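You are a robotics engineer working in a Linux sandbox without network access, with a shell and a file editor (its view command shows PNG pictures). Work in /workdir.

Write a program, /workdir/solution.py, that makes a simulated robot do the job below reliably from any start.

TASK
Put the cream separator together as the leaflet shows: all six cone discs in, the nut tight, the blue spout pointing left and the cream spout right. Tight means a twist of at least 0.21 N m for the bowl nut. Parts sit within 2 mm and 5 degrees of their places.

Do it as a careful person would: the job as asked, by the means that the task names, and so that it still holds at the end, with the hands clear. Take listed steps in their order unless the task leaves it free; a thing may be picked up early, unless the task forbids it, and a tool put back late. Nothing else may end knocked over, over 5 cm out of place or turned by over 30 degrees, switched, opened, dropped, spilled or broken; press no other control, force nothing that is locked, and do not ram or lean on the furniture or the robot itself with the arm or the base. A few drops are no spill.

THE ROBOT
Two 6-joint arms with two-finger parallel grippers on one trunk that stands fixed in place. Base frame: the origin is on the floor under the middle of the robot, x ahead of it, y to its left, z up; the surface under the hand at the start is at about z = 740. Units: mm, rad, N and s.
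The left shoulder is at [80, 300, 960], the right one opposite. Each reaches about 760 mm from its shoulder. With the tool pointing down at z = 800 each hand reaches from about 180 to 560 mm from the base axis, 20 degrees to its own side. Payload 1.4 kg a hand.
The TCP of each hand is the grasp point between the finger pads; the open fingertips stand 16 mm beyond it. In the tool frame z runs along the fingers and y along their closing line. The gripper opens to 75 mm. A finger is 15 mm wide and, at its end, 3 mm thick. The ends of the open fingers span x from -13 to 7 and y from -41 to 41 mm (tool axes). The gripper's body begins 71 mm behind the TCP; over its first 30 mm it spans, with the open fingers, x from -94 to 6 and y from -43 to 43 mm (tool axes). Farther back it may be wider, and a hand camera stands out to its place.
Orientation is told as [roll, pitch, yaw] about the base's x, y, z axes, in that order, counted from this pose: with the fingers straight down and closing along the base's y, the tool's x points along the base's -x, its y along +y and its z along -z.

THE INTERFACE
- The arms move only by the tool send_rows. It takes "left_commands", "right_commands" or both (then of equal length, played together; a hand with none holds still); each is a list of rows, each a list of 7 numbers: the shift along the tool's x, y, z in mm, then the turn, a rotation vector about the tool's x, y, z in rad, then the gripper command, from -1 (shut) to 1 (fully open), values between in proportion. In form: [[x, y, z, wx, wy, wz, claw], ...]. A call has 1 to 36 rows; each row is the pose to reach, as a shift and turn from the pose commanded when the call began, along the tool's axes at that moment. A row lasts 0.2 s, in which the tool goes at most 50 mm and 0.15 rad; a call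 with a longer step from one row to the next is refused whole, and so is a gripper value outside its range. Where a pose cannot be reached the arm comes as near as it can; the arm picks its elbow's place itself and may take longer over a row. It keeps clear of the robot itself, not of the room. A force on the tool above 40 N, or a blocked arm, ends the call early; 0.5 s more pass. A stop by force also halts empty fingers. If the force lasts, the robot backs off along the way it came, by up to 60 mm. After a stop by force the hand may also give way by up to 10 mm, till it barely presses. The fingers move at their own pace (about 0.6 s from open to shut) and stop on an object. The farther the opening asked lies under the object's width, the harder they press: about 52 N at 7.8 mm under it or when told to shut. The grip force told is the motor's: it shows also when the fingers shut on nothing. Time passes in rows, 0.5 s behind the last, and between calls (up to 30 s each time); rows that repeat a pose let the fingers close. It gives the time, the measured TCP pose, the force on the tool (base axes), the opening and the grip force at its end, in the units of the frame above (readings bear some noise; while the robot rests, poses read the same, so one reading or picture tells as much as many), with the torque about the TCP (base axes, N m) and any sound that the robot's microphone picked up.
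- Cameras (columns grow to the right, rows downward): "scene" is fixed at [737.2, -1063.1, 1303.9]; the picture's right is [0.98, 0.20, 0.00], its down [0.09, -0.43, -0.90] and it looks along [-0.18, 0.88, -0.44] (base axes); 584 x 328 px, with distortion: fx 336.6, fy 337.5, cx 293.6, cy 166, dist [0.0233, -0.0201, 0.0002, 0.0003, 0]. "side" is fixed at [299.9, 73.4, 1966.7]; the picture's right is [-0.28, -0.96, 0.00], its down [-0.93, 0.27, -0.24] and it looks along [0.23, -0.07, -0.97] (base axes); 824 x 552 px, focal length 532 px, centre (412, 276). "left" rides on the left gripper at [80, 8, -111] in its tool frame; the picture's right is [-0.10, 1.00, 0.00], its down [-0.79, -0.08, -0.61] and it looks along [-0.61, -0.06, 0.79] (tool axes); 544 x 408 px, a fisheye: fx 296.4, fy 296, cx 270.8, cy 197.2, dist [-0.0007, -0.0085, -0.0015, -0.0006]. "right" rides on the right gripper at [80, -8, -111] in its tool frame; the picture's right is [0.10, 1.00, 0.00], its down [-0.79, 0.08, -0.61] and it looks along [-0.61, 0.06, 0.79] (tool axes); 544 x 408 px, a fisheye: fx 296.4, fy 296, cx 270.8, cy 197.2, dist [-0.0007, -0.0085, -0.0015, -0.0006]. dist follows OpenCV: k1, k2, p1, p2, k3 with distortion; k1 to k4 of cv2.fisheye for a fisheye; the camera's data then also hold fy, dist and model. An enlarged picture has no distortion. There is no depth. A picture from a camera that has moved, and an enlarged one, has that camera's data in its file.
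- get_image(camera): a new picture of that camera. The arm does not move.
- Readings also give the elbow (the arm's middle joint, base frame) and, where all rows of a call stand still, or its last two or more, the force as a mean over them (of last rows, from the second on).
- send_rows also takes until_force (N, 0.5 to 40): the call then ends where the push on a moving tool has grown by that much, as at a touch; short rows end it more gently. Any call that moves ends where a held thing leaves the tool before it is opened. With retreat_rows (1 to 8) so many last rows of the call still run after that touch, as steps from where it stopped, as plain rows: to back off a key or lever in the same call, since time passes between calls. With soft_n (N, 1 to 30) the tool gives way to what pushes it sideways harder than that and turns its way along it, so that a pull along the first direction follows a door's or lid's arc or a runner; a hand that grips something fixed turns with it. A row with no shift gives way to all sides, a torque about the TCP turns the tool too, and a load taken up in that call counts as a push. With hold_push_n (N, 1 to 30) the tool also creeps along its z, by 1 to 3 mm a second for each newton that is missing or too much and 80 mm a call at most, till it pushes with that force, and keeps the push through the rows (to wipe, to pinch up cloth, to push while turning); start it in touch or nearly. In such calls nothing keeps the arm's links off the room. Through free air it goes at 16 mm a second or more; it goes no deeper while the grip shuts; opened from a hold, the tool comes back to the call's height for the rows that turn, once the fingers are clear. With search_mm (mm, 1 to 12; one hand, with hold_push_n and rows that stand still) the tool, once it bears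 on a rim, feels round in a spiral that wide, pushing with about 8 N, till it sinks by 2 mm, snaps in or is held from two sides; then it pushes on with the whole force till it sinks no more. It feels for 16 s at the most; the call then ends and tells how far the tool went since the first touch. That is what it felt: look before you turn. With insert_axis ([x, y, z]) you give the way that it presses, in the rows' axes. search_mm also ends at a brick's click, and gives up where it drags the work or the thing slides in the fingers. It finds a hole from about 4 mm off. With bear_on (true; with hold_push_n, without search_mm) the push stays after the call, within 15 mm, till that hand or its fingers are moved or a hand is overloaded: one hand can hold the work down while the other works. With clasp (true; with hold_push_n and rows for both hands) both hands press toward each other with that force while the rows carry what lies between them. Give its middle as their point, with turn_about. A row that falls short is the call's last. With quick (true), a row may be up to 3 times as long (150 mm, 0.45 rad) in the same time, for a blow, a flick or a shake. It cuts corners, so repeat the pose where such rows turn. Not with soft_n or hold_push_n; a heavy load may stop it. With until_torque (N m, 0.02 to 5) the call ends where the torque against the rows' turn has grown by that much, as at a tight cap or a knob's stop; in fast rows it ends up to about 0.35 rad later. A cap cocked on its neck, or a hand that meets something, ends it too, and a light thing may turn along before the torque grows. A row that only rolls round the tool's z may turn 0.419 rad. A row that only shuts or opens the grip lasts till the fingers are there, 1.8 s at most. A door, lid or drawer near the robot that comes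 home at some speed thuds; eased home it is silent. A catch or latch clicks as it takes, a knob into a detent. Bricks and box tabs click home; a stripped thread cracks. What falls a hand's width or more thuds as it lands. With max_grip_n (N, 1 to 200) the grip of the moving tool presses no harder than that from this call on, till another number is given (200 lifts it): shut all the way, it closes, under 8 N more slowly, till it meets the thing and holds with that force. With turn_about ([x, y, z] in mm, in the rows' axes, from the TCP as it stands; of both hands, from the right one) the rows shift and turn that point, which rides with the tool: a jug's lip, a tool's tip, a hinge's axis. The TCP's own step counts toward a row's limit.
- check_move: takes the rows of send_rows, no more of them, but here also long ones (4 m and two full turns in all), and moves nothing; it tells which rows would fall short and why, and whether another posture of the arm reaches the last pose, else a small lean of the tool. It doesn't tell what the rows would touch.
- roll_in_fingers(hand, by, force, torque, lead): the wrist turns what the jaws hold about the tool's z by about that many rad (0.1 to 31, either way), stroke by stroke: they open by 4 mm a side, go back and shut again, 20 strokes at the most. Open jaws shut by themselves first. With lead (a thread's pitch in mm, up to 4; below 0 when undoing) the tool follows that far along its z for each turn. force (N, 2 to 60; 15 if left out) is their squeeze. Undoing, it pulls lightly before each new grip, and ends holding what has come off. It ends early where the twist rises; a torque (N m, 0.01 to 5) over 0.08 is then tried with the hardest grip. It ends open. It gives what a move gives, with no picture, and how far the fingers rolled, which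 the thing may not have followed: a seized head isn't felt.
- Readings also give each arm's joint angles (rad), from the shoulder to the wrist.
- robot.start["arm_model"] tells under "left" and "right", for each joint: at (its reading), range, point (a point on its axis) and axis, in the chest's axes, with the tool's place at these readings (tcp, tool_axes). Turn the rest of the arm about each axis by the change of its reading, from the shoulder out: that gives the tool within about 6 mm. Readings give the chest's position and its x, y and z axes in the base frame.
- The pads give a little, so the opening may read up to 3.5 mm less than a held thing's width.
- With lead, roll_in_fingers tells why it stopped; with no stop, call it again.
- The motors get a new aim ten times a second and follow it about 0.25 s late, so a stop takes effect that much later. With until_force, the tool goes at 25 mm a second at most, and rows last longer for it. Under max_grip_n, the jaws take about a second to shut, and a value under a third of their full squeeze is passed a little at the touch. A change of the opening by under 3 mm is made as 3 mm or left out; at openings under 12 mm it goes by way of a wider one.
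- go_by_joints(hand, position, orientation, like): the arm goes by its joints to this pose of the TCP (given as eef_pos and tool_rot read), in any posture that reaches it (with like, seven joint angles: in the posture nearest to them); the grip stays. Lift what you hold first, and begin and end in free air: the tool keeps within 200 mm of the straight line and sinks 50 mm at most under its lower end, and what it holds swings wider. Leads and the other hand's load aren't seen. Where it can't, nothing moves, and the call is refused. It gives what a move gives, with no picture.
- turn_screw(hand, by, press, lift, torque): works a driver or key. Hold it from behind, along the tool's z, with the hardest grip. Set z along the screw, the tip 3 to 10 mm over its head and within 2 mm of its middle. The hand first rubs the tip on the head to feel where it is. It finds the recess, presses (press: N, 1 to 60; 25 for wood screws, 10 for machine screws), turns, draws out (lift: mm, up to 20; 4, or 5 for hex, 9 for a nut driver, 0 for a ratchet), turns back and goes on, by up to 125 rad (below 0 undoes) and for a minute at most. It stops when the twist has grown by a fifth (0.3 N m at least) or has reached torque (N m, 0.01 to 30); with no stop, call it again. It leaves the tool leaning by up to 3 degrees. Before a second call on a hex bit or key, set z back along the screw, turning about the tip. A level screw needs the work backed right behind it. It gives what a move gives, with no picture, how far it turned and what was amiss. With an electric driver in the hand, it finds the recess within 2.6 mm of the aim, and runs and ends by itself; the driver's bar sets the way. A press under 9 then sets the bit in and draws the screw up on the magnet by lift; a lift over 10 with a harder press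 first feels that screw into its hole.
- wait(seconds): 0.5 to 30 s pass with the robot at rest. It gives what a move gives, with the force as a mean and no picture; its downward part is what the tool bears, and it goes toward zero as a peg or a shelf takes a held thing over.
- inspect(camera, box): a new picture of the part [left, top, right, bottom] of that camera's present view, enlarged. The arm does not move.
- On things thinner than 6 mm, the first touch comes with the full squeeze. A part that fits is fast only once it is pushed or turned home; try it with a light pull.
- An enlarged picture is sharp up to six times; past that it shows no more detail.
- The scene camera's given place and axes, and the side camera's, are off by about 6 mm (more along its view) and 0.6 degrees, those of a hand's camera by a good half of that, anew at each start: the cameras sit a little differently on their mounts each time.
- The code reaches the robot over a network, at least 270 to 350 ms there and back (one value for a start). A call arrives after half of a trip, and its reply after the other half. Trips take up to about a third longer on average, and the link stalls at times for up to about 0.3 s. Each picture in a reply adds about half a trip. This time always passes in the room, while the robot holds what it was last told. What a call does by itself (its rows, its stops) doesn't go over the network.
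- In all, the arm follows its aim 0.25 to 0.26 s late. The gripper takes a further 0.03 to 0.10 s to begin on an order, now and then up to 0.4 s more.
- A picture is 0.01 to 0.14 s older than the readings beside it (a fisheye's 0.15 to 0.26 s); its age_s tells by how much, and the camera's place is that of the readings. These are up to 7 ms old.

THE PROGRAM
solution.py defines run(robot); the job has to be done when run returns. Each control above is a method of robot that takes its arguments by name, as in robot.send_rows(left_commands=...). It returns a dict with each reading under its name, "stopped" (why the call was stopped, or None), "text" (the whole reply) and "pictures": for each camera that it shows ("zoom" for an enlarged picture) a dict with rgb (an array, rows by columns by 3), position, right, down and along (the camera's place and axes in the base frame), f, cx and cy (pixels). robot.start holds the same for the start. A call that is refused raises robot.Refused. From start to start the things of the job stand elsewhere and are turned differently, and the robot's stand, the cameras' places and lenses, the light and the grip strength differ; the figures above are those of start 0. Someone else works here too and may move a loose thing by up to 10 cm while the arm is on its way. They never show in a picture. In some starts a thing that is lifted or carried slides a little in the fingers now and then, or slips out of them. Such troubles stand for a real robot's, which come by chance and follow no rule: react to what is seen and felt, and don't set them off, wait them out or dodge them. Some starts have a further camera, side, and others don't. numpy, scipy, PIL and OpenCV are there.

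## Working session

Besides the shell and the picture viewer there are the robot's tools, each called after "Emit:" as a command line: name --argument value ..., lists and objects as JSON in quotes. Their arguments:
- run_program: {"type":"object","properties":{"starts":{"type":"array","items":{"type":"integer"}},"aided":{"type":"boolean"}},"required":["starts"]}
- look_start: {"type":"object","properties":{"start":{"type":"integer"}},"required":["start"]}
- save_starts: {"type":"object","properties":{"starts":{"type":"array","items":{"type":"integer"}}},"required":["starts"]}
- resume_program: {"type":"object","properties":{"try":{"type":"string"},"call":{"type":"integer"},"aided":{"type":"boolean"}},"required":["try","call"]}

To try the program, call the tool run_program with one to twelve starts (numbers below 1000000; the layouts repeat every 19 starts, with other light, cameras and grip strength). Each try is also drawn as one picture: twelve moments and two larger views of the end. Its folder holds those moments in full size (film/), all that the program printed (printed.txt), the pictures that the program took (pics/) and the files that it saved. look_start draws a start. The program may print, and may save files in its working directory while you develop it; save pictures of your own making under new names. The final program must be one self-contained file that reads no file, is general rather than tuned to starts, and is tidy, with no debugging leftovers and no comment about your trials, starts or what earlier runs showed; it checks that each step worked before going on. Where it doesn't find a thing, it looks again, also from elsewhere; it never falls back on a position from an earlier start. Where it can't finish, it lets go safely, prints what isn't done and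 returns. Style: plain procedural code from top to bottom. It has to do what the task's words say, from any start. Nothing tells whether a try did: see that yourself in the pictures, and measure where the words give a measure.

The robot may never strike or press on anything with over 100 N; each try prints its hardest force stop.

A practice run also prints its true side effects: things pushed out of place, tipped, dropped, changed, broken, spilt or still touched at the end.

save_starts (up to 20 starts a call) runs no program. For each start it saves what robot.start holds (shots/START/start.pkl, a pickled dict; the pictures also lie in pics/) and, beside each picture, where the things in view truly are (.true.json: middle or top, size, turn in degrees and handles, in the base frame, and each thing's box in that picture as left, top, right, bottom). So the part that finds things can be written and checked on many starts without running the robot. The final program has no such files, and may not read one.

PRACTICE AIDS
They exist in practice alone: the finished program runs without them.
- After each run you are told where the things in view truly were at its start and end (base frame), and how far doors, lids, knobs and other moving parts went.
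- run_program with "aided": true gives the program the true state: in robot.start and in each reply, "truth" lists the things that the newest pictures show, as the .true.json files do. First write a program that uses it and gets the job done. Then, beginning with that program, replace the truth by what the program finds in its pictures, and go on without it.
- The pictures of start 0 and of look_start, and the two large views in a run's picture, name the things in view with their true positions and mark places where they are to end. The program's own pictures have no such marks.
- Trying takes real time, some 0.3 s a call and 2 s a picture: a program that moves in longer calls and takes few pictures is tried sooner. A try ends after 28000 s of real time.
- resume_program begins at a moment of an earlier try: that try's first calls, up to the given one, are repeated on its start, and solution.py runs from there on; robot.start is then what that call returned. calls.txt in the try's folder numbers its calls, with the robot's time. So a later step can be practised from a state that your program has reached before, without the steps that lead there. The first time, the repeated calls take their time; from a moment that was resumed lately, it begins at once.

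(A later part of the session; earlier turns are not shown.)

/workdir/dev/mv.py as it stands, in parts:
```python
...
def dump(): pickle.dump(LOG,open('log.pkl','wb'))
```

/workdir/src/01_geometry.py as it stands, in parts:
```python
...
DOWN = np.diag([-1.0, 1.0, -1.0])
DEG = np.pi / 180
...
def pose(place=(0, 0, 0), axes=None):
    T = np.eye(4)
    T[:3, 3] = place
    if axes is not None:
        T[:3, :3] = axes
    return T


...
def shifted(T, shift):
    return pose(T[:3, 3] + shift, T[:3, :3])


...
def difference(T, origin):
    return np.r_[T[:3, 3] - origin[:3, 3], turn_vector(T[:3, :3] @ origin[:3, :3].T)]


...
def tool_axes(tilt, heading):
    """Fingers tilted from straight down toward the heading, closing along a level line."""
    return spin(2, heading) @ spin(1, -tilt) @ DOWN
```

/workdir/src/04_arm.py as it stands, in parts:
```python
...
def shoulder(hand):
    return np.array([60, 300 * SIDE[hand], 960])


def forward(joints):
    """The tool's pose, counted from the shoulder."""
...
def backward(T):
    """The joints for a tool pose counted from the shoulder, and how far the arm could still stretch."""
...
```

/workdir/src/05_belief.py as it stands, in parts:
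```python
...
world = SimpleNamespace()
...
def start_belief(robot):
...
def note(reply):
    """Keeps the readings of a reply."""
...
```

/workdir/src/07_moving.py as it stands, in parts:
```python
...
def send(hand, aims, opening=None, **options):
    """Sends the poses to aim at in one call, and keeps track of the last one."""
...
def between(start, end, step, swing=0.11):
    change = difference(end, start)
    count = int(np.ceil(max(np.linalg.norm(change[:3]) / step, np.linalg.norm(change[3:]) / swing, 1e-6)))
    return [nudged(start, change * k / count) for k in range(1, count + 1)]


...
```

```bash
cd /workdir && cat src/06_seeing.py src/07_moving.py dev/dbg.py dev/x0.py dev/x3.py
```

```text
# ---------------------------------------------------------------- seeing

def take_picture(hand, box=None):
    arm = world.arms[hand]
    if arm.moved:
        arm.plays, arm.moved = arm.plays[-1:] + arm.plays[:-1], False
        reset_slot(arm.plays[0], spread_of(1.2, 1, 0.17, 0.17))
    if box is None:
        picture = world.robot.get_image(camera=hand)['pictures'][hand]
    else:
        picture = world.robot.inspect(camera=hand, box=[int(v) for v in box])['pictures']['zoom']
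    note_pose(hand, camera_pose(picture) @ inverse(arm.mount))
    return dict(picture, hand=hand, stance=stance(), opening=arm.opening)


def mask_hand(picture, fingers=True):
    """Marks the pixels that the hand's own body, and its fingers, leave free."""
    rows, columns = picture['rgb'].shape[:2]
    free = np.zeros((rows, columns), np.uint8)
    free[2:-2, 2:-2] = 1
    shapes = [np.array([(9, -130, -60), (9, 130, -60), (60, 130, -100), (60, -130, -100)], float)]
    if fingers:
        finger = np.vstack([FINGER_OUTER[::-1], FINGER_INNER, [(-58, 0, -62), (7, 0, -66)]])
        shapes += [(finger + [0, picture['opening'] / 2, 0]) * [1, sign, 1] for sign in (1, -1)]
    for corners in shapes:
        line = np.vstack([np.linspace(a, b, 12) for a, b in zip(corners, np.roll(corners, -1, 0))])
        pixels = project(picture, carry_points(inverse(lens_pose(picture['hand'])), line))
        cv2.fillPoly(free, [np.round(np.clip(pixels, -20000, 20000)).astype(np.int32)], 0)
    if picture.get('model') == 'fisheye':
        y, x = np.mgrid[:rows, :columns]
        free[np.hypot(x - picture['cx'], y - picture['cy']) > 1.04 * picture['f']] = 0
    margin = 2 * int(2.5 + picture['f'] / 200) + 1
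    picture['free'] = cv2.erode(free, np.ones((margin, margin), np.uint8)) > 0
    find_edges(picture)
    return picture


def refine(picture, T, expected, prior, edges):
    """Slides a pose onto the nearest edges: the pose, the information in them, and the share of them that fit."""
    stiffness = np.linalg.inv(prior)
    for half in (5, 4, 3, 3):
        pixels, normals, weights, moves = drawn(picture, T, edges)
        if len(pixels) < 12:
            return T, np.zeros((6, 6)), 0.0
        offsets, clear = edge_offsets(picture, pixels, normals, half)
        across, step = np.einsum('ni,nik->nk', normals, moves), np.zeros(6)
        for _ in range(4):
            trust = weights * clear / (1 + ((offsets - across @ step) / (half / 5)) ** 2)
            trust *= min(1, 40 / weights.sum()) / 0.35 ** 2
            information = (across * trust[:, None]).T @ across
            step = np.linalg.solve(information + stiffness,
                                   across.T @ (trust * offsets) - stiffness @ difference(T, expected))
        T = nudged(T, step)
    fitting = np.minimum(1, 1.5 * clear) * np.exp(-0.5 * ((offsets - across @ step) / 0.9) ** 2)
    return T, information, fitting @ weights / (weights.sum() + 3)


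def match(picture, expected, prior, edges_at):
    """The pose near the expected one (both in the camera's frame) that fits the picture best."""
    root = np.linalg.cholesky(prior)
    pixels, normals, weights, moves = drawn(picture, expected, edges_at(expected, 7))
    if len(pixels) < 10:
        return expected, np.zeros((6, 6)), 0.0
    results = []
    for change in search(picture, pixels, normals, weights, moves @ root):
        T = nudged(expected, root @ change)
        results.append(refine(picture, T, expected, prior, edges_at(T, 3.5)))
    return max(results, key=lambda r: r[2] - 0.004 * np.sum(np.linalg.solve(root, difference(r[0], expected)) ** 2))


def blockers_of(name, picture):
    """The solids of other parts that may stand between the camera and this one."""
    eye = eye_pose(picture)[:3, 3]
    sight = carry_points(part_pose(name, picture['stance']), [0, 0, HEIGHT[world.parts[name].kind] / 2]) - eye
    found = []
    for other, part in world.parts.items():
        T = part_pose(other, picture['stance'])
        offset = T[:3, 3] - eye
        along = np.clip(offset @ sight / (sight @ sight), 0, 1)
        size = RADIUS[world.parts[name].kind] + RADIUS[part.kind] + HEIGHT[part.kind] + 75 * part.kind.endswith('spout')
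        if other != name and np.linalg.norm(offset - along * sight) < size + 20:
            found += solids(part.kind, T)
    return found


def observe(picture, name, need=0.5):
    """Looks for a part near its believed place and, if enough of its outline is there, learns from it."""
    if 'free' not in picture:
        mask_hand(picture)
    hand, then, kind = picture['hand'], picture['stance'], world.parts[name].kind
    expected, shared, prior = linearise(lambda: inverse(eye_pose(picture)) @ part_pose(name, then),
                                        slots_of(name, then) | slots_of(hand, then) | {world.arms[hand].lens})
    sight = np.r_[expected[:3, 3], 0, 0, 0]
    prior = prior + np.diag(np.square([0.1] * 3 + [0.25 * DEG] * 3)) + np.outer(sight, sight) * 0.003 ** 2
    back = inverse(eye_pose(picture))
    blockers = [(shape, back @ T) for shape, T in blockers_of(name, picture)]

    def edges_at(T, pixels):
        return part_edges(kind, T, np.zeros(3), pixels * np.linalg.norm(T[:3, 3]) / picture['f'], blockers)

    T, information, fit = match(picture, expected, prior, edges_at)
    if fit >= need:
        learn(shared, prior, difference(T, expected), information)
    report(picture, name, T, fit, need, edges_at(T, 5), difference(T, expected))
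    return fit >= need


def observe_fingers(picture):
    """Finds the fingers in a picture, which tells how the camera sits on the hand."""
    hand, picture = picture['hand'], mask_hand(dict(picture), fingers=False)
    expected, shared, prior = linearise(lambda: inverse(lens_pose(hand)), [world.arms[hand].lens])
    prior = prior + np.diag(np.square([0.15] * 3 + [0.1 * DEG] * 3))
    edges = finger_edges(picture['opening'])
    T, information, fit = match(picture, expected, prior, lambda *_: edges)
    if fit >= 0.45:
        learn(shared, prior, difference(T, expected), information)
    report(picture, 'fingers', T, fit, 0.45, edges, difference(T, expected))
    return fit >= 0.45


def zoom_box(hand, names, margin=12):
    """The square of the hand camera's view that holds these parts."""
    picture = world.robot.start['pictures'][hand]
    back = inverse(tool_pose(hand) @ lens_pose(hand))
    angle = np.arange(12) * np.pi / 6
    pixels = []
    for name in names:
        for shape, T in solids(world.parts[name].kind, back @ part_pose(name)):
            for r, z, weight in SECTION[shape]:
                if weight and (shape != 'base' or z > 100):
                    pixels.append(project(picture, carry_points(T, np.c_[r * np.cos(angle), r * np.sin(angle),
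                                                                         np.full(12, z)])))
    pixels = np.clip(np.vstack(pixels), 0, [544, 300])
    low, high = pixels.min(0), pixels.max(0)
    half = np.clip((high - low).max() / 2 + margin, 55, 200)
    middle = np.clip((low + high) / 2, half, [544 - half, 408 - half])
    return np.r_[middle - half, middle + half]


# ---------------------------------------------------------------- moving

DEAD_BAND = np.array([0.14, 0.38, 0.33, 0.35, 0.25, 0.21]) * DEG


def held_by(hand):
    return next((name for name, part in world.parts.items() if part.on == hand), None)


def send(hand, aims, opening=None, **options):
    """Sends the poses to aim at in one call, and keeps track of the last one."""
    arm = world.arms[hand]
    if opening is not None:
        arm.grip = float(np.clip(opening / 37.5 - 1, -1, 1))
    steps = [inverse(arm.aim) @ T for T in aims]
    rows = [[*map(float, T[:3, 3]), *map(float, turn_vector(T[:3, :3])), arm.grip] for T in steps]
    reply = note(world.robot.send_rows(**{hand + '_commands': rows}, **options))
    arm.aim, arm.moved = arm.read if reply['stopped'] else aims[-1], True
    return reply


def between(start, end, step, swing=0.11):
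    change = difference(end, start)
    count = int(np.ceil(max(np.linalg.norm(change[:3]) / step, np.linalg.norm(change[3:]) / swing, 1e-6)))
    return [nudged(start, change * k / count) for k in range(1, count + 1)]


def move(hand, *stops, step=36, opening=None, free=True, **options):
    """Takes the tool through true poses along straight lines, leading each joint by its friction and sag."""
    arm, path, aims = world.arms[hand], [tool_pose(hand)], []
    for stop in stops:
        path += between(path[-1], stop, step)
    path[-1:] = [nudged(path[-1], difference(path[-2], path[-1]) * share) for share in (0.4, 0.1, 0)]
    reached = arm.joints
    for T in path[1:]:
        joints = joints_for(hand, T)[0]
        led = joints + DEAD_BAND * np.clip((joints - reached) / (0.08 * DEG), -1, 1)
        reached = np.clip(reached, led - DEAD_BAND, led + DEAD_BAND)
        aims.append(shifted(forward(led + arm.sag), shoulder(hand)))
    aims = between(arm.aim, aims[0], 48, 0.145) + aims[1:]
    for first in range(0, len(aims), 34):
        piece = aims[first:first + 34]
        if send(hand, piece + piece[-1:] * 2, opening, **options)['stopped']:
            return False
    if free:
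        arm.sag = arm.sag + 0.5 * (joints - arm.joints)
        if np.abs(arm.sag).max() > (3 if held_by(hand) else 0.8) * DEG:
            arm.aim, arm.sag = shifted(forward(arm.joints + led - joints), shoulder(hand)), np.zeros(6)
    note_move(hand, stops[-1])
    return True


def settle(hand, T, within=0.8, tries=3):
    for _ in range(tries):
        error = difference(T, tool_pose(hand))
        if np.linalg.norm(error[:3]) < within and np.linalg.norm(error[3:]) < 0.7 * DEG:
            break
        move(hand, T, step=10)


def set_grip(hand, opening, force=200):
    arm = world.arms[hand]
    send(hand, [arm.aim] * (6 if force < 200 else 3), opening, max_grip_n=force)
    return arm.opening


# ---- development aids (never part of the final program)
import pickle, time
NAME={'sealing ring':'ring','cone disc':'disc','bowl hood':'hood','bowl nut':'nut','float chamber':'chamber','milk can':'can'}
DBG=SimpleNamespace(n=0,save=True,quiet=False)
np.set_printoptions(suppress=True,precision=1,linewidth=170)
def true_things(tr):
    out=[]
    for t in tr:
        k=NAME.get(t['name'],t['name'])
        if k not in SECTION: continue
        y=t['yaw']*DEG; c=np.array(t['centre'][:2])
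        if k.endswith('spout'): c=c-37*np.array([np.cos(y),np.sin(y)])
        out.append([k,pose([*c,t['foot_top_z'][0]],spin(2,y)),t])
    return out
def report(picture,name,T,fit,need,edges,d):
    DBG.n+=1
    if not DBG.quiet:
        W=eye_pose(picture)@T
        print('   see#%d'%DBG.n,picture['hand'][0],'z' if picture.get('model') is None else 'w',name,'fit %.2f'%fit,'OK' if fit>=need else 'NO','at',W[:3,3],'axis',W[:2,2]/DEG,'inno',d[:3],'dist %.0f'%np.linalg.norm(T[:3,3]))
    if DBG.save:
        im=(255*(picture['rgb']/255.)**0.7).astype(np.uint8)
        for u in drawn(picture,T,edges)[0]: cv2.circle(im,(int(u[0]*8),int(u[1]*8)),6,(0,255,0) if fit>=need else (255,0,0),-1,cv2.LINE_AA,3)
        im=np.ascontiguousarray(im[::-1,::-1]); cv2.putText(im,'%d %s %.2f'%(DBG.n,name,fit),(4,16),0,0.55,(255,255,0),1)
        cv2.imwrite('see_%03d.jpg'%DBG.n,im[...,::-1],[1,85])
def tell(hand,what=''):
    a=world.arms[hand]; T=tool_pose(hand)
    print(what,hand[0],'tcp',T[:3,3],'open %.1f'%a.opening,'F',a.force,'M',np.round(a.torque*100))
def truth_now(hand,*kinds):
    r=world.robot.get_image(camera='side')
    for k,T,t in true_things(r['truth']):
        if k in kinds and np.linalg.norm(T[:2,3]-tool_pose(hand)[:2,3])<(50 if k=='disc' else 150): print('   TRUE',k,T[:3,3],'top',t['foot_top_z'][1],'tilt',t['tilt'],'yaw',t['yaw'])
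def snap(tag,cam='scene',X=None,half=25):
    p=world.robot.start['pictures'][cam]; c=project(p,carry_points(inverse(camera_pose(p)),np.array(X,float)))
    im=world.robot.inspect(camera=cam,box=[int(c[0]-half),int(c[1]-half),int(c[0]+half),int(c[1]+half)])['pictures']['zoom']['rgb']
    cv2.imwrite('snap_%s.jpg'%tag,(255*(im/255.)**0.7).astype(np.uint8)[...,::-1])
def seed_truth(robot,base=None):
    n=0
    for k,T,t in true_things(robot.start['truth']):
        name=k
        if k=='disc': n+=1; name='disc %d'%n
        believe(name,k,None,T,spread_of(1,0.5,0.3,1))
    if base is not None: believe('base','base',None,pose([*base,TABLE]),spread_of(4,0.5,0.2))
def note_move(hand,T):
    if DBG.moves: print('      mv',hand[0],'err',difference(tool_pose(hand),T)*[1,1,1,57,57,57],'sag',world.arms[hand].sag/DEG)
DBG.moves=False
def begin(robot,base,hands=('right',)):
    start_belief(robot); seed_truth(robot,base); DBG.save=False
    for h in hands:
        p=dict(robot.start['pictures'][h]); p.update(hand=h,stance=stance(),opening=75); observe_fingers(p)
        for tilt,hd,y in ((20,-25,280),(35,-15,280)):
            move(h,pose([340,y*SIDE[h],1030],tool_axes(tilt*DEG,hd*DEG*SIDE[h])))
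            p=take_picture(h); observe_fingers(p); DBG.quiet=True
            print([n for n in ['base','can','cream spout','milk spout','chamber','hood','float','disc 1','disc 3','disc 5'] if observe(p,n)]); DBG.quiet=False
        print(h,world.mean[world.arms[h].offsets]/DEG,world.mean[world.arms[h].lens][:3])
    DBG.save=True
def grasp_pose(P,tilt,heading,height,side=0,pad=(1,0,10)):
    R=tool_axes(tilt,heading); return pose(P[:3,3]+spin(2,heading)@[0,side,height]-R@pad,R)
def up(T,z): return shifted(T,[0,0,z])
def hold(h,name,spread=(1.5,1.5,3)):
    believe(name,world.parts[name].kind,h,inverse(tool_pose(h))@part_pose(name),spread_of(*spread))
def look(h,*names,wide=False,need=0.4):
    p=take_picture(h,None if wide else zoom_box(h,names)); return [observe(p,n,need) for n in names]
def pick(h,name,tilt,heading,height,side=0,pad=(1,0,10),opening=75,force=15,clear=45,near=14):
    G=lambda:grasp_pose(part_pose(name),tilt*DEG,heading*DEG,height,side,pad)
    T=tool_pose(h); z=max(T[2,3],G()[2,3]+90)
    move(h,up(T,z-T[2,3]),up(G(),z-G()[2,3]),up(G(),clear),opening=opening); look(h,name,wide=True)
    move(h,up(G(),near),step=20); look(h,name)
    move(h,G(),step=10); settle(h,G()); tell(h,'at grasp'); print('   err',difference(tool_pose(h),G())*[1,1,1,57,57,57]); look(h,name)
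    set_grip(h,0,force); tell(h,'gripped'); hold(h,name)
    move(h,up(tool_pose(h),35),step=10); tell(h,'lifted'); look(h,name); truth_now(h,world.parts[name].kind)
def tool_for(h,name,place,heading=None,tilt=None):
    """tool pose that puts the held part upright at place"""
    L=local_pose(name); ax=L[:3,2]; t=np.arccos(-ax[2]) if tilt is None else tilt*DEG
    R=tool_axes(t,heading*DEG)
    if tilt is None: a=R@ax; R=turn(np.cross(a,[0,0,1]))@R
    return pose(np.array(place)-R@L[:3,3],R)
def axis(z): return carry_points(part_pose('base'),[0,0,z])
def hover(h,name,heading,z,tilt=None):
    G=lambda:tool_for(h,name,axis(z),heading,tilt)
    T=tool_pose(h); move(h,up(T,G()[2,3]+15-T[2,3]),up(G(),15),G(),step=30)
    look(h,'base',name,wide=True); move(h,G(),step=10); settle(h,G()); look(h,'base',name); settle(h,G(),0.5); tell(h,'hover'); truth_now(h,world.parts[name].kind); print('   believed',part_pose(name)[:3,3],axis(0))
def lower(h,name,heading,z,tilt=None,step=6,**kw):
    move(h,tool_for(h,name,axis(z),heading,tilt),step=step,free=False,**kw); tell(h,'lowered to %.0f is %.1f'%(z,part_pose(name)[2,3]-TABLE))
def release(h,name,opening,z,rise=40):
    set_grip(h,opening); world.arms[h].sag=np.zeros(6); believe(name,world.parts[name].kind,'base',pose([0,0,z]),spread_of(1,3,2)); truth_now(h,world.parts[name].kind)
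    move(h,up(tool_pose(h),rise),step=15); look(h,'base',name)
def run(robot):
    begin(robot,(595,0),('left','right')); h='left'; B=[592,2,880]; DBG.moves=True
    move('right',pose([300,-380,1000],tool_axes(20*DEG,-15*DEG)))
    pick(h,'ring',43,44,2,side=-33.8,pad=(2,0,11.5),opening=18,force=10,near=16); snap('ringheld','side',tool_pose(h)[:3,3],35)
    hover(h,'ring',-29,200); snap('ringhover','scene',tool_pose(h)[:3,3],20)
    for z in (140,120): lower(h,'ring',-29,z)
    look(h,'base','ring'); release(h,'ring',12,108); move(h,up(tool_pose(h),70)); DBG.moves=False
    for name,hd,z in (('disc 3',-15,114),('necked disc',-12,118)):
        DBG.quiet=True
        if name=='disc 3': pick(h,name,43,hd,0.7)
        else: pick(h,name,43,hd,30,pad=(0,0,6),opening=45,near=25)
        hover(h,name,-29,195)
        for zz in (165,z+8): lower(h,name,-29,zz)
        release(h,name,75 if name=='disc 3' else 45,z); move(h,up(tool_pose(h),70))
    DBG.quiet=False; DBG.moves=True
    pick(h,'hood',43,-34,61,pad=(0,0,8),opening=55,near=25,force=30)
    hover(h,'hood',-29,195)
    for zz in (160,145,135,120,113): lower(h,'hood',-29,zz)
    release(h,'hood',55,112); snap('hood','side',B,30)
    move(h,up(tool_pose(h),30),pose([330,380,1000],tool_axes(20*DEG,10*DEG))); h='right'
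    pick(h,'nut',40,33,8,pad=(1,0,10),opening=50,force=20,near=18)
    hover(h,'nut',29,195)
    for zz in (190,186,182,176): lower(h,'nut',29,zz); truth_now(h,'nut')
    look(h,'hood','nut'); release(h,'nut',50,186,25)
```

```bash
cd /workdir && sed -n 90,200p runs/017_start5/printed.txt | cut -c1-200; ls runs/017_start5
```

```text
   see#84 l w hood fit 0.74 OK at [590.1  -2.1 923.6] axis [ 0.9 -0.9] inno [-0.1 -0.3  0.1] dist 172
      mv l err [-0.7 -0.2 -2.6  0.5  0.7 -0.1] sag [ 0.2 -1.9  1.3 -2.5  0.   0.1]
      mv l err [-0.2  0.2  0.9 -0.1  0.1  0.1] sag [ 0.2 -2.   1.6 -2.7 -0.   0.1]
      mv l err [-0.4  0.1 -0.8  0.2  0.  -0.1] sag [ 0.2 -1.9  1.5 -2.7  0.   0.1]
      mv l err [ 0.8 -0.5 -1.4  0.  -0.1 -0.1] sag [ 0.2 -2.   1.4 -2.5  0.  -0. ]
   see#85 l z base fit 0.41 OK at [593.8  -1.7 740.3] axis [-0.2 -0.3] inno [ 0.9 -0.5  2.5] dist 324
   see#86 l z hood fit 0.87 OK at [591.9  -1.1 935.8] axis [0.1 0.3] inno [-0.   0.2 -0. ] dist 172
      mv l err [ 0.3 -0.8 -1.4  0.2  0.2  0.2] sag [ 0.3 -2.4  2.1 -2.9  0.2  0.1]
      mv l err [ 0.2  0.4 -0.3 -0.1  0.2 -0.1] sag [0. 0. 0. 0. 0. 0.]
      mv l err [-1.   0.7 -1.3  0.2 -0.1  0.1] sag [ 0.   0.5 -1.1  0.6  0.2 -0. ]
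hover l tcp [ 587.5    1.2 1002.7] open 32.8 F [-2.4  1.7 -3.4] M [-2. -6. -5.]
   TRUE hood [592.   1. 929.] top 996.0 tilt 0 yaw -169.0
   believed [592.2  -0.8 934.5] [593.6  -1.6 740.8]
      mv l err [ 2.4 -0.4  1.3 -0.  -0.3  0.2] sag [ 0.   0.5 -1.1  0.6  0.2 -0. ]
lowered to 160 is 162.1 l tcp [591.    0.2 970.4] open 32.8 F [ 3.1 -2.1  0. ] M [5. 1. 2.]
      mv l err [ 1.8 -1.7  1.3  0.1 -0.3 -0.2] sag [ 0.   0.5 -1.1  0.6  0.2 -0. ]
lowered to 145 is 147.2 l tcp [590.4  -1.1 955.4] open 32.8 F [ 3.  -1.6 -0.5] M [3. 1. 3.]
      mv l err [ 1.8 -0.2 -1.1  0.  -0.1 -0. ] sag [ 0.   0.5 -1.1  0.6  0.2 -0. ]
lowered to 135 is 134.7 l tcp [590.5   0.4 943. ] open 32.8 F [ 3.6 -2.6 -1.1] M [ 3. -1. -1.]
      mv l err [ 2.8 -1.7  7.4 -0.4 -0.7 -0.1] sag [ 0.   0.5 -1.1  0.6  0.2 -0. ]
lowered to 120 is 128.3 l tcp [591.5  -1.1 936.5] open 32.8 F [ 3.  -1.5  1. ] M [5. 5. 5.]
      mv l err [ 2.3 -1.8 13.3 -0.5 -1.   0.1] sag [ 0.   0.5 -1.1  0.6  0.2 -0. ]
lowered to 113 is 127.3 l tcp [591.   -1.2 935.4] open 32.8 F [-1.5  0.3  0.6] M [6. 5. 1.]
   TRUE hood [595.   0. 858.] top 937.0 tilt 7 yaw -169.0
      mv l err [ 5.1 -2.5 15.2 -1.2 -2.4  0.1] sag [ 0.   0.3  0.4  0.6  0.1 -0. ]
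   see#87 l z base fit 0.57 OK at [593.4  -1.5 741.3] axis [-0. -0.] inno [1.8 1.8 1.4] dist 297
   see#88 l z hood fit 0.43 OK at [592.3  -0.  864.6] axis [ 0.5 -1.9] inno [ 1.9 12.2 -3.5] dist 193
      mv l err [ 0.  -4.6 -7.5 -2.  -1.1  0.2] sag [0. 0. 0. 0. 0. 0.]
      mv r err [ 0.  -0.3  0.6  0.3 -0.1 -0.2] sag [ 0.1 -0.  -0.1  0.   0.1  0.1]
   see#89 r w nut fit 0.82 OK at [412.6 -65.6 740. ] axis [0.4 0.3] inno [ 5.   0.2 -1.2] dist 174
      mv r err [ 0.3 -0.9 -0.5 -0.1 -0.1 -0.2] sag [ 0.1 -0.  -0.2  0.1  0.   0. ]
   see#90 r z nut fit 0.83 OK at [412.7 -65.7 740. ] axis [-0.  -0.2] inno [2.3 0.6 0. ] dist 161
      mv r err [-0.6  0.4  0.6  0.   0.2  0.2] sag [ 0.1  0.  -0.1 -0.1  0.1  0. ]
      mv r err [-0.4  0.1  0.5  0.1 -0.1  0.1] sag [ 0.1  0.1 -0.2 -0.1  0.1  0.1]
at grasp r tcp [407.6 -68.7 756.8] open 50.0 F [-0.3 -1.6  3.1] M [-5. 12.  6.]
   err [-0.4  0.1  0.5  0.1 -0.1  0.1]
   see#91 r z nut fit 0.87 OK at [412.7 -65.8 740. ] axis [-0.1 -0.2] inno [ 0.8 -0.2  0. ] dist 155
gripped r tcp [409.6 -68.2 758.3] open 28.8 F [-1.6 -2.3  1.7] M [ 6. -2.  6.]
      mv r err [ 0.2 -0.2 -0.7 -0.2  0.2  0. ] sag [ 0.1  0.  -0.1 -0.2  0.1  0.1]
lifted r tcp [409.8 -68.4 792.6] open 28.8 F [ 2.7  0.5 -1.5] M [3. 1. 2.]
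   see#92 r z nut fit 0.90 OK at [412.3 -66.  774.5] axis [ 0.3 -0. ] inno [ 0.   0.8 -0.6] dist 153
   TRUE nut [413. -66. 773.] top 786.0 tilt 0 yaw -47.0
      mv r err [-0.4  1.7  0.9  0.2 -0.3 -0.1] sag [-0.   0.2 -0.4  0.1  0.1 -0. ]
   see#93 r w base fit 0.70 OK at [593.6  -1.7 741.1] axis [ 0.1 -0.1] inno [-4.1  2.   1.5] dist 285
   see#94 r w nut fit 0.75 OK at [590.4   1.9 934.3] axis [ 0.2 -0.4] inno [-0.2 -0.3  0.6] dist 153
      mv r err [-1.3  0.7 -1.   0.   0.1  0.1] sag [-0.1  0.4 -0.8  0.4  0.1 -0. ]
      mv r err [ 0.3  0.6  0.6  0.   0.1 -0. ] sag [-0.1  0.1 -0.3  0.   0.1 -0. ]
      mv r err [ 1.1  0.8 -0.6  0.2 -0.2  0.1] sag [-0.1  0.1 -0.4  0.3  0.1 -0. ]
      mv r err [-1.  -0.3  2.2 -0.1  0.1 -0.1] sag [-0.1  0.1 -0.1 -0.1  0.1 -0.1]
   see#95 r z base fit 0.80 OK at [593.6  -1.6 741.2] axis [-0.2 -0.3] inno [-1.1  2.2  1.3] dist 287
   see#96 r z nut fit 0.88 OK at [592.3  -2.5 937. ] axis [-0.  -0.1] inno [ 0.1  0.2 -0.2] dist 153
      mv r err [ 0.2  0.2 -1.3  0.   0.1 -0. ] sag [-0.1  0.1 -0.2  0.   0.1 -0.1]
      mv r err [-1.5 -0.9 -0.8 -0.3  0.3  0. ] sag [-0.1  0.2 -0.3 -0.1  0.1 -0.1]
      mv r err [ 2.8  1.3 -1.2  0.2 -0.2  0. ] sag [-0.1 -0.3  0.4 -0.2  0.1 -0.1]
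hover r tcp [592.9  -2.5 952.4] open 28.4 F [-0.5 -0.2 -1.3] M [ 1. -3. -2.]
   TRUE nut [598.   1. 933.] top 945.0 tilt 0 yaw -50.0
   believed [596.1  -0.5 934.7] [593.7  -1.6 740.9]
      mv r err [ 1.   2.4  4.   0.5 -0.7  0.2] sag [-0.1 -0.3  0.4 -0.2  0.1 -0.1]
lowered to 190 is 195.0 r tcp [591.2  -1.4 952.5] open 28.4 F [12.   6.3  3.9] M [-2. 11.  6.]
   TRUE nut [598.   1. 933.] top 945.0 tilt 1 yaw -50.0
      mv r err [ 1.8  0.5  7.   0.7 -1.1 -0. ] sag [-0.1 -0.3  0.4 -0.2  0.1 -0.1]
lowered to 186 is 194.0 r tcp [592.   -3.3 951.5] open 28.4 F [2.9 1.6 2.7] M [-4.  7. -4.]
   TRUE nut [598.   1. 933.] top 945.0 tilt 1 yaw -50.0
      mv r err [ 2.4  1.7  9.7  0.8 -1.3  0.1] sag [-0.1 -0.3  0.4 -0.2  0.1 -0.1]
lowered to 182 is 192.7 r tcp [592.5  -2.1 950.3] open 28.4 F [2.  1.3 2.8] M [-2. 13. -2.]
   TRUE nut [599.   1. 932.] top 944.0 tilt 0 yaw -49.0
      mv r err [ 6.3  4.1 14.9  1.4 -2.6  0. ] sag [-0.1 -0.3  0.4 -0.2  0.1 -0.1]
lowered to 176 is 192.0 r tcp [596.4   0.3 949.4] open 27.4 F [2.9 2.1 3.2] M [-3. 13.  3.]
   TRUE nut [601.   2. 931.] top 944.0 tilt 1 yaw -39.0
   see#97 r z hood fit 0.88 OK at [593.   -0.3 864.4] axis [ 1.  -1.7] inno [-3.   1.4  0.1] dist 177
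   see#98 r z nut fit 0.83 OK at [600.    4.7 930.9] axis [-0.4 -1.3] inno [ 0.1 -0.   0.1] dist 153
   TRUE nut [602.   2. 929.] top 945.0 tilt 7 yaw -39.0
      mv r err [-0.   0.3 -0.3  0.   0.   0.1] sag [-0. -0.  0.  0.  0.  0.]
   see#99 r z base fit 0.89 OK at [593.7  -1.5 740.9] axis [-0.2 -0.1] inno [1.5 1.  1.4] dist 289
   see#100 r z nut fit 0.69 OK at [595.7  -1.8 933.3] axis [ 5.3 -4.7] inno [-2.2  6.5  1. ] dist 157
calls.txt
film
film.png
pics
printed.txt
see_047.jpg
see_048.jpg
see_049.jpg
see_050.jpg
see_051.jpg
see_052.jpg
see_053.jpg
see_054.jpg
see_055.jpg
see_056.jpg
see_057.jpg
see_058.jpg
see_059.jpg
see_060.jpg
see_061.jpg
see_062.jpg
see_063.jpg
see_064.jpg
see_065.jpg
see_066.jpg
see_067.jpg
see_068.jpg
see_069.jpg
see_070.jpg
see_071.jpg
see_072.jpg
see_073.jpg
see_074.jpg
see_075.jpg
see_076.jpg
see_077.jpg
see_078.jpg
see_079.jpg
see_080.jpg
see_081.jpg
see_082.jpg
see_083.jpg
see_084.jpg
see_085.jpg
see_086.jpg
see_087.jpg
see_088.jpg
see_089.jpg
see_090.jpg
see_091.jpg
see_092.jpg
see_093.jpg
see_094.jpg
see_095.jpg
see_096.jpg
see_097.jpg
see_098.jpg
see_099.jpg
see_100.jpg
snap_hood.jpg
snap_ringheld.jpg
snap_ringhover.jpg
solution.py
```

View /workdir/start0/pics/000_scene.png

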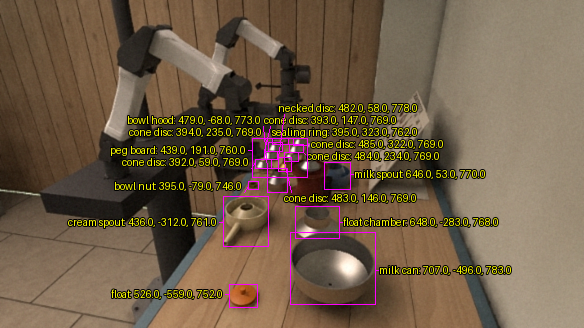

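```bash
cd /workdir && cat dev/show.py && sed -n 1,90p runs/017_start5/printed.txt | grep -v "mv " | cut -c1-170; python dev/show.py 017 400 86 88 97 hood
```

```text
import sys,cv2,numpy as np,glob
sys.path.insert(0,'/workdir/dev')
from base import montage
d=sorted(glob.glob('/workdir/runs/'+sys.argv[1]+'*'))[0]; size=int(sys.argv[2]); ims=[]
for a in sys.argv[3:]:
    f=f'{d}/see_{int(a):03d}.jpg' if a.isdigit() else f'{d}/snap_{a}.jpg' if '.' not in a else f'{d}/{a}'
    im=cv2.imread(f)[...,::-1]; k=size/max(im.shape[:2]); ims.append(cv2.resize(im,None,fx=k,fy=k,interpolation=cv2.INTER_AREA))
montage(ims,min(len(ims),1400//size),'/workdir/tmp/a.png')
   see#1 l w fingers fit 0.92 OK at [397.2 300.3 883. ] axis [ 0.1 -0.3] inno [4.4 1.9 4.5] dist 142
   see#2 l w fingers fit 0.91 OK at [ 337.7  280.7 1031.2] axis [17.6 -8.2] inno [ 0.   0.1 -0.2] dist 142
['base', 'can', 'cream spout', 'milk spout', 'chamber', 'hood', 'float', 'disc 1', 'disc 3', 'disc 5']
   see#13 l w fingers fit 0.88 OK at [ 339.4  279.8 1030.4] axis [32.  -8.4] inno [-0.   0.1 -0. ] dist 142
['base', 'can', 'cream spout', 'milk spout', 'chamber', 'hood', 'float', 'disc 3', 'disc 5']
left [ 0.2  0.8  0.4  4.3  0.1 -0.2] [ 4.2 -3.8 -2.5]
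   see#24 r w fingers fit 0.91 OK at [ 397.6 -297.9  883.4] axis [0.1 0.3] inno [-2.5  0.   7.5] dist 144
   see#25 r w fingers fit 0.88 OK at [ 339.1 -281.4 1030.1] axis [17.6  8.3] inno [-0.  -0.1 -0. ] dist 144
['base', 'can', 'cream spout', 'chamber', 'hood', 'float', 'disc 1', 'disc 3', 'disc 5']
   see#36 r w fingers fit 0.90 OK at [ 340.5 -278.9 1029.9] axis [31.6  8.6] inno [ 0.1  0.1 -0.1] dist 144
['base', 'can', 'cream spout', 'milk spout', 'chamber', 'hood', 'float', 'disc 1', 'disc 3', 'disc 5']
right [ 0.5  0.   0.1  1.8  1.1 -2.5] [ 4.4  1.1 -6.1]
   see#47 l w ring fit 0.41 OK at [431.  464.4 759.9] axis [0.5 0.1] inno [ 8.7 -2.7 -5.9] dist 168
   see#48 l z ring fit 0.56 OK at [431.  464.6 759.9] axis [ 0.5 -0.5] inno [ 5.8 -1.1 -0.6] dist 158
at grasp l tcp [449.9 435.9 771.8] open 17.6 F [ 1.2 -0.6  0.5] M [-3.  0.  3.]
   err [ 0.   0.1  0.1  0.1 -0.   0. ]
   see#49 l z ring fit 0.96 OK at [430.7 464.1 760.1] axis [-0.1 -0.3] inno [ 1.7  0.1 -5.3] dist 147
gripped l tcp [451.5 438.7 770. ] open 4.3 F [0.7 0.4 0.5] M [ 7. -5. -1.]
lifted l tcp [451.7 438.3 804.4] open 4.3 F [ 1.   0.5 -1.3] M [-2. -4. -3.]
   see#50 l z ring fit 0.97 OK at [430.7 466.  796.5] axis [ 2.1 -1.9] inno [1.1 1.9 3. ] dist 152
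   TRUE ring [435. 467. 793.] top 802.0 tilt 3 yaw -99.0
   see#51 l w base fit 0.43 OK at [593.9  -1.3 740.4] axis [-0.3 -0.2] inno [-4.3  0.8  3.5] dist 278
   see#52 l w ring fit 0.84 OK at [595.4   3.4 938.7] axis [ 0.1 -0.3] inno [ 0.1 -0.3  1.4] dist 153
   see#53 l z base fit 0.32 NO at [594.4  -2.4 741.3] axis [-0.2  0.1] inno [-0.6  0.8  1.1] dist 279
   see#54 l z ring fit 0.91 OK at [593.   -3.4 940.5] axis [-0.1 -0.1] inno [0.1 0.1 0.1] dist 153
hover l tcp [571.5 -27.3 951.4] open 4.3 F [ 1.2 -0.7  1.1] M [ 0.  5. -1.]
   TRUE ring [593.  -1. 931.] top 937.0 tilt 1 yaw -173.0
   believed [593.4  -1.7 940.9] [593.7  -1.2 740.7]
lowered to 140 is 141.6 l tcp [571.8 -27.4 892.1] open 4.3 F [ 0.8 -0.9  1.1] M [ 1.  5. -5.]
lowered to 120 is 124.0 l tcp [572.  -28.3 874.4] open 4.3 F [ 0.2 -0.3  1.7] M [0. 3. 3.]
   see#55 l z base fit 0.33 NO at [593.9  -1.8 741.5] axis [0.4 0.2] inno [-0.4  0.8  0.4] dist 217
   see#56 l z ring fit 0.73 OK at [593.6  -2.3 864.4] axis [-0.5  0.3] inno [-0.   0.1 -0.1] dist 153
   TRUE ring [594.  -1. 848.] top 853.0 tilt 1 yaw -172.0
   see#57 l z base fit 0.31 NO at [594.9  -2.1 740.5] axis [-0.1  0.1] inno [-0.   0.   1.5] dist 248
   see#58 l z ring fit 0.68 OK at [593.6  -2.  856.3] axis [-1.6 -0.1] inno [-1.2  9.5  0.2] dist 170
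at grasp l tcp [419.2 201.8 769.4] open 74.9 F [0.6 0.  1.2] M [ 2. -2. -5.]
   err [-0.2  0.   0.6  0.1 -0.2  0.3]
gripped l tcp [417.2 202.4 767.4] open 58.7 F [-0.3 -0.4  0.4] M [-3.  1.  4.]
lifted l tcp [416.6 202.8 802.6] open 58.7 F [ 0.5 -0.1 -2.2] M [-2. -1.  1.]
   TRUE disc [426. 200. 794.] top 813.0 tilt 0 yaw -91.0
hover l tcp [584.6   2.5 943.7] open 58.3 F [-0.6  0.7 -1.5] M [-3. -1. -3.]
   TRUE disc [595.  -1. 934.] top 953.0 tilt 1 yaw -108.0
   believed [592.6  -1.8 936.2] [593.5  -1.5 740.8]
lowered to 165 is 163.2 l tcp [585.1   2.9 910.7] open 58.3 F [-0.4  1.4 -0.3] M [ 1.  1. -3.]
lowered to 122 is 125.6 l tcp [585.1   2.1 873. ] open 58.3 F [1.2 0.  0.7] M [ 1.  6. -1.]
   TRUE disc [595.   0. 854.] top 872.0 tilt 0 yaw -108.0
at grasp l tcp [512.5 199.4 795.1] open 44.6 F [ 0.3 -1.2  0.5] M [ 1.  0. -3.]
   err [ 0.4 -0.1  0.7  0.1 -0.1 -0. ]
gripped l tcp [512.  200.1 794.4] open 24.1 F [-0.9  0.4  1.4] M [-4. -6. -2.]
lifted l tcp [509.3 200.5 826.2] open 23.8 F [ 0.3 -0.2 -1.2] M [-3. -1. -1.]
   TRUE necked disc [514. 200. 790.] top 827.0 tilt 1 yaw -91.0
hover l tcp [590.2  -1.1 971.5] open 23.8 F [ 3.  -1.   1.3] M [0. 5. 7.]
   TRUE necked disc [596.  -2. 935.] top 971.0 tilt 0 yaw -108.0
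   believed [594.   -3.2 936.7] [593.6  -1.6 740.8]
lowered to 165 is 162.4 l tcp [589.    1.8 937.2] open 23.8 F [-2.5  0.7 -1. ] M [-1. -7.  3.]
lowered to 126 is 121.6 l tcp [588.1  -0.1 896.5] open 23.8 F [ 2. -1.  1.] M [2. 4. 1.]
   TRUE necked disc [595.   0. 858.] top 894.0 tilt 0 yaw -108.0
   see#79 l w hood fit 0.87 OK at [480.1  12.5 740.2] axis [-0.  -0.2] inno [-1.2 -0.   0.1] dist 199
   see#80 l z hood fit 0.85 OK at [480.   12.6 740.3] axis [-0.2 -0.1] inno [-1.7  0.5 -0.2] dist 188
at grasp l tcp [475.7  15.7 807.2] open 54.7 F [-0.9  0.6 -0.9] M [-1. -3.  0.]
   err [0.1 0.1 0.1 0.  0.1 0.2]
   see#81 l z hood fit 0.85 OK at [480.   12.6 740.4] axis [-0.3 -0.1] inno [-1.3  0.8 -0.3] dist 172
gripped l tcp [475.   16.9 808.2] open 32.8 F [ 0.3  0.  -0.9] M [1. 0. 6.]
lifted l tcp [468.7  21.7 832.6] open 32.8 F [ 0.1 -0.3 -2.7] M [-1. -6.  3.]
   see#82 l z hood fit 0.93 OK at [469.3  20.3 765.1] axis [ 1.8 -1.5] inno [ 1.1 -0.6 -1.9] dist 172
   TRUE hood [471.  20. 761.] top 832.0 tilt 3 yaw -175.0
   see#83 l w base fit 0.33 NO at [594.8  -2.5 741.2] axis [-0.1  0. ] inno [0.  0.7 1.5] dist 316
   see#84 l w hood fit 0.74 OK at [590.1  -2.1 923.6] axis [ 0.9 -0.9] inno [-0.1 -0.3  0.1] dist 172
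```

View /workdir/tmp/a.png

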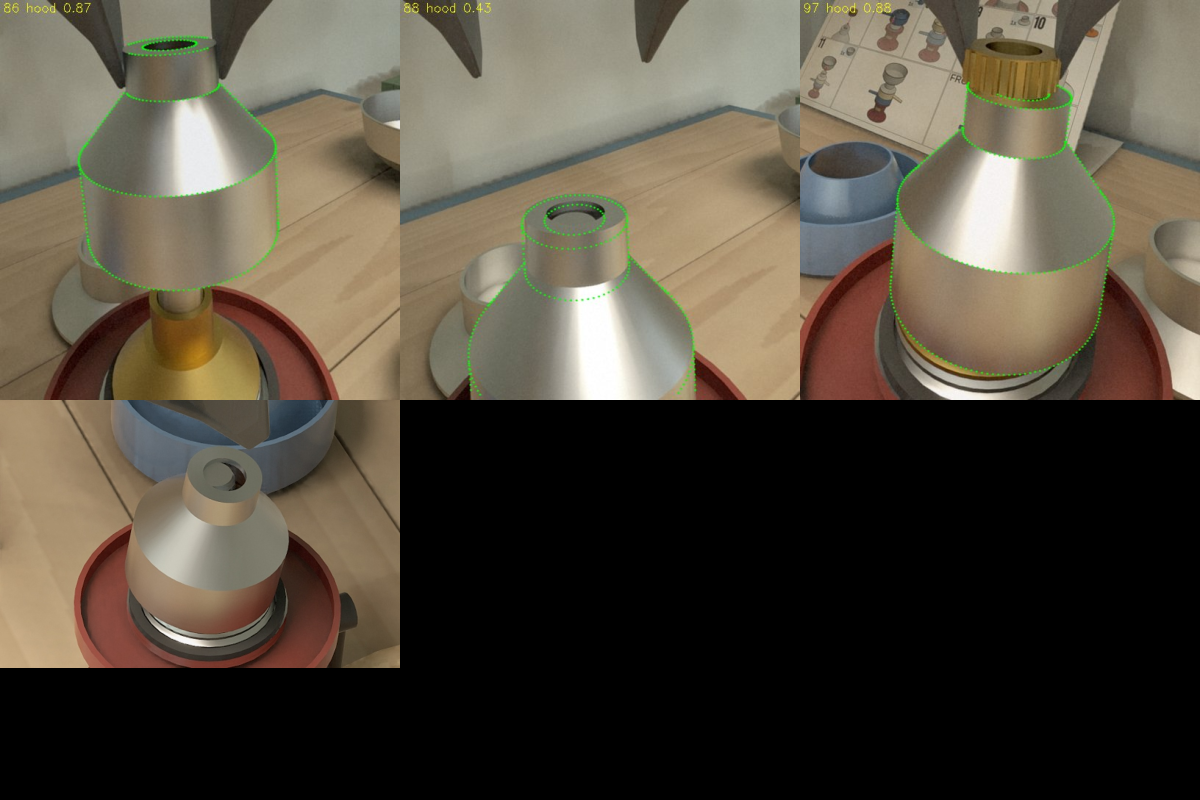

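```bash
cd /workdir && cat dev/mk.sh && cat > dev/x5.py <<'EOF'
def run(robot):
    start_belief(robot); h='right'; arm=world.arms[h]; log=[]
    def jump(T):
        rpy=Rotation.from_matrix(T[:3,:3]@DOWN).as_euler('xyz')
        r=note(robot.go_by_joints(hand=h,position=list(map(float,T[:3,3])),orientation=list(map(float,rpy)))); arm.aim=T
        print(r['text'][:300]); print('jump err',difference(arm.read,T)*[1,1,1,57,57,57])
    def J(T): return backward(shifted(T,-shoulder(h)))[0]
    def raw(T,step=30,tag=''):
        aims=between(arm.aim,T,step); r=send(h,aims+[T,T])
        log.append((tag,T,arm.read,r[h+'_joint angles'],r[h+'_ft_force'],r['stopped']))
        print(tag,np.round((J(T)-arm.joints)/DEG,2).tolist(),'slack %.0f'%backward(shifted(T,-shoulder(h)))[1])
    jump(pose([340,-280,1030],tool_axes(20*DEG,0)))
    rng=np.random.default_rng(1)
    for T0 in (pose([340,-280,1000],tool_axes(30*DEG,0)),pose([480,-300,1000],tool_axes(43*DEG,0)),pose([665,-300,980],tool_axes(48*DEG,0)),pose([760,-300,940],tool_axes(80*DEG,0))):
        raw(T0,tag='go'); q=J(T0)
        for k in range(10):
            s=1 if k%2 else -1
            amp=(1.5,1.5,1.5,1.5,.6,.6,.6,.6,1.5,1.5)[k]
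            raw(shifted(forward(q+s*amp*DEG*np.array([1,1,1,1,1,1])*(1 if k<8 else np.array([1,-1,1,-1,1,-1]))),shoulder(h)),step=10 if k%4<2 else 40,tag='%+d %.1f'%(s,amp))
    pickle.dump(log,open('log.pkl','wb'))
EOF
dev/mk.sh dev/x5.py
```

```text
#!/bin/bash
cd /workdir
cat src/0*.py dev/dbg.py "$@" > solution.py
```

Emit:
run_program --starts '[5]'

```text
start 5: the program ran to its end; ended at 83 s after 45 calls; force stops 0; side effects: none; picture: runs/018_start5/film.png
truly, at the start (base frame, mm): sealing ring middle [432.0, 464.0, 762.0], turned -91.0 degrees; cone disc middle [430.0, 376.0, 769.0], turned -91.0 degrees; cone disc middle [429.0, 288.0, 769.0], turned -91.0 degrees; cone disc middle [427.0, 200.0, 769.0], turned -91.0 degrees; cone disc middle [522.0, 462.0, 769.0], turned -91.0 degrees; cone disc middle [520.0, 374.0, 769.0], turned -91.0 degrees; cone disc middle [519.0, 286.0, 769.0], turned -91.0 degrees; necked disc middle [517.0, 198.0, 778.0], turned -91.0 degrees; bowl hood middle [481.0, 13.0, 773.0], turned -174.0 degrees; milk spout middle [680.0, 236.0, 770.0], turned 121.0 degrees; cream spout middle [541.0, -225.0, 761.0], turned -65.0 degrees; float chamber middle [773.0, -49.0, 768.0], turned 61.0 degrees; float middle [488.0, -451.0, 752.0], turned -83.0 degrees; milk can middle [709.0, -452.0, 783.0], turned 178.0 degrees; bowl nut middle [413.0, -66.0, 746.0], turned -48.0 degrees; peg board middle [474.0, 331.0, 760.0], turned -91.0 degrees
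truly, at the end (base frame, mm): sealing ring middle [432.0, 464.0, 762.0], turned -91.0 degrees; cone disc middle [430.0, 376.0, 769.0], turned -91.0 degrees; cone disc middle [429.0, 288.0, 769.0], turned -91.0 degrees; cone disc middle [427.0, 200.0, 769.0], turned -91.0 degrees; cone disc middle [522.0, 462.0, 769.0], turned -91.0 degrees; cone disc middle [520.0, 374.0, 769.0], turned -91.0 degrees; cone disc middle [519.0, 286.0, 769.0], turned -91.0 degrees; necked disc middle [517.0, 198.0, 778.0], turned -91.0 degrees; bowl hood middle [481.0, 13.0, 773.0], turned -174.0 degrees; milk spout middle [680.0, 236.0, 770.0], turned 121.0 degrees; cream spout middle [541.0, -225.0, 761.0], turned -65.0 degrees; float chamber middle [773.0, -49.0, 768.0], turned 61.0 degrees; float middle [488.0, -451.0, 752.0], turned -83.0 degrees; milk can middle [709.0, -452.0, 783.0], turned 178.0 degrees; bowl nut middle [413.0, -66.0, 746.0], turned -48.0 degrees; peg board middle [474.0, 331.0, 760.0], turned -91.0 degrees
[199.1, 300.1, 11
jump err [ 3.6 -0.5  1.1  0.  -0.5  0.3]
go [-0.03, -0.38, 0.33, -0.44, 0.22, 0.1] slack 192
-1 1.5 [-0.01, 0.02, -0.33, -0.42, -0.08, 0.0] slack 187
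+1 1.5 [0.27, 0.35, 0.14, 0.17, 0.15, 0.24] slack 197
-1 1.5 [-0.31, -0.2, -0.36, -0.48, -0.63, -0.26] slack 187
+1 1.5 [0.47, 0.01, 0.52, -0.02, 0.49, 0.31] slack 197
-1 0.6 [-0.2, -0.2, -0.08, -0.48, -0.06, -0.01] slack 190
+1 0.6 [0.28, 0.27, 0.29, 0.2, 0.29, 0.38] slack 194
-1 0.6 [-0.07, -0.25, -0.16, -0.35, 0.0, 0.1] slack 190
+1 0.6 [0.44, 0.41, 0.06, 0.3, 0.28, 0.57] slack 194
-1 1.5 [0.18, -0.0, -0.37, 0.29, -0.2, 0.54] slack 187
+1 1.5 [0.46, -0.18, 0.09, -0.15, 0.49, 0.16] slack 197
go [-0.01, -0.05, 0.09, -0.47, -0.05, -0.18] slack 152
-1 1.5 [0.2, -0.43, -0.12, -0.45, 0.27, 0.07] slack 148
+1 1.5 [0.05, 0.22, 0.19, 0.26, -0.03, -0.02] slack 157
-1 1.5 [-0.03, -0.05, -0.55, -0.22, -0.2, -0.33] slack 148
+1 1.5 [0.51, 0.46, 0.27, 0.18, 0.69, 0.51] slack 157
-1 0.6 [-0.03, -0.4, -0.13, -0.5, -0.12, 0.02] slack 150
+1 0.6 [0.01, 0.39, 0.14, 0.38, 0.03, 0.29] slack 154
-1 0.6 [-0.29, -0.5, -0.38, -0.31, -0.19, -0.17] slack 150
+1 0.6 [0.23, 0.55, -0.18, 0.25, 0.18, 0.32] slack 154
-1 1.5 [-0.27, 0.48, -0.53, 0.3, -0.47, 0.41] slack 148
+1 1.5 [0.11, -0.21, 0.11, -0.36, 0.16, -0.27] slack 157
go [-0.12, 0.48, -0.41, 0.35, -0.19, 0.18] slack 31
-1 1.5 [-0.07, -0.26, -0.26, -0.04, 0.07, -0.05] slack 29
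+1 1.5 [0.2, 0.68, -0.35, 0.56, 0.12, 0.2] slack 33
-1 1.5 [-0.15, -0.06, -0.81, -0.13, -0.19, -0.23] slack 29
+1 1.5 [0.23, 0.75, -0.38, 0.81, 0.41, 0.11] slack 33
-1 0.6 [-0.09, -0.56, -0.08, -0.18, -0.1, -0.27] slack 30
+1 0.6 [0.17, 0.51, 0.02, 0.37, 0.05, 0.3] slack 32
-1 0.6 [-0.15, -0.42, -0.39, -0.41, 0.07, -0.11] slack 30
+1 0.6 [0.44, 0.52, -0.52, 0.5, 0.29, 0.41] slack 32
-1 1.5 [-0.2, 0.85, -1.29, 0.55, -0.32, 0.34] slack 29
+1 1.5 [0.14, -0.33, 0.08, -0.21, 0.18, -0.21] slack 33
go [-0.13, 0.32, -0.16, -0.75, -0.18, 0.01] slack 61
-1 1.5 [-0.11, -0.72, 0.15, -0.46, -0.01, -0.15] slack 57
+1 1.5 [0.16, 0.54, 0.06, 0.42, 0.41, 0.3] slack 64
-1 1.5 [-0.07, -1.02, 0.65, -0.96, -0.26, -0.25] slack 57
+1 1.5 [0.07, 0.34, 0.62, 0.23, 0.38, 0.31] slack 64
-1 0.6 [-0.14, -0.83, 0.27, -0.33, -0.06, -0.15] slack 59
+1 0.6 [0.17, 0.19, 0.42, 0.49, 0.25, 0.32] slack 62
-1 0.6 [-0.19, -0.84, 0.85, -0.39, -0.12, -0.03] slack 59
+1 0.6 [0.3, -0.01, 1.3, -0.19, 0.22, 0.26] slack 62
-1 1.5 [-0.1, -0.0, 0.22, -0.23, -0.09, 0.19] slack 57
+1 1.5 [0.09, -0.41, -0.07, -0.15, 0.04, -0.11] slack 64
```

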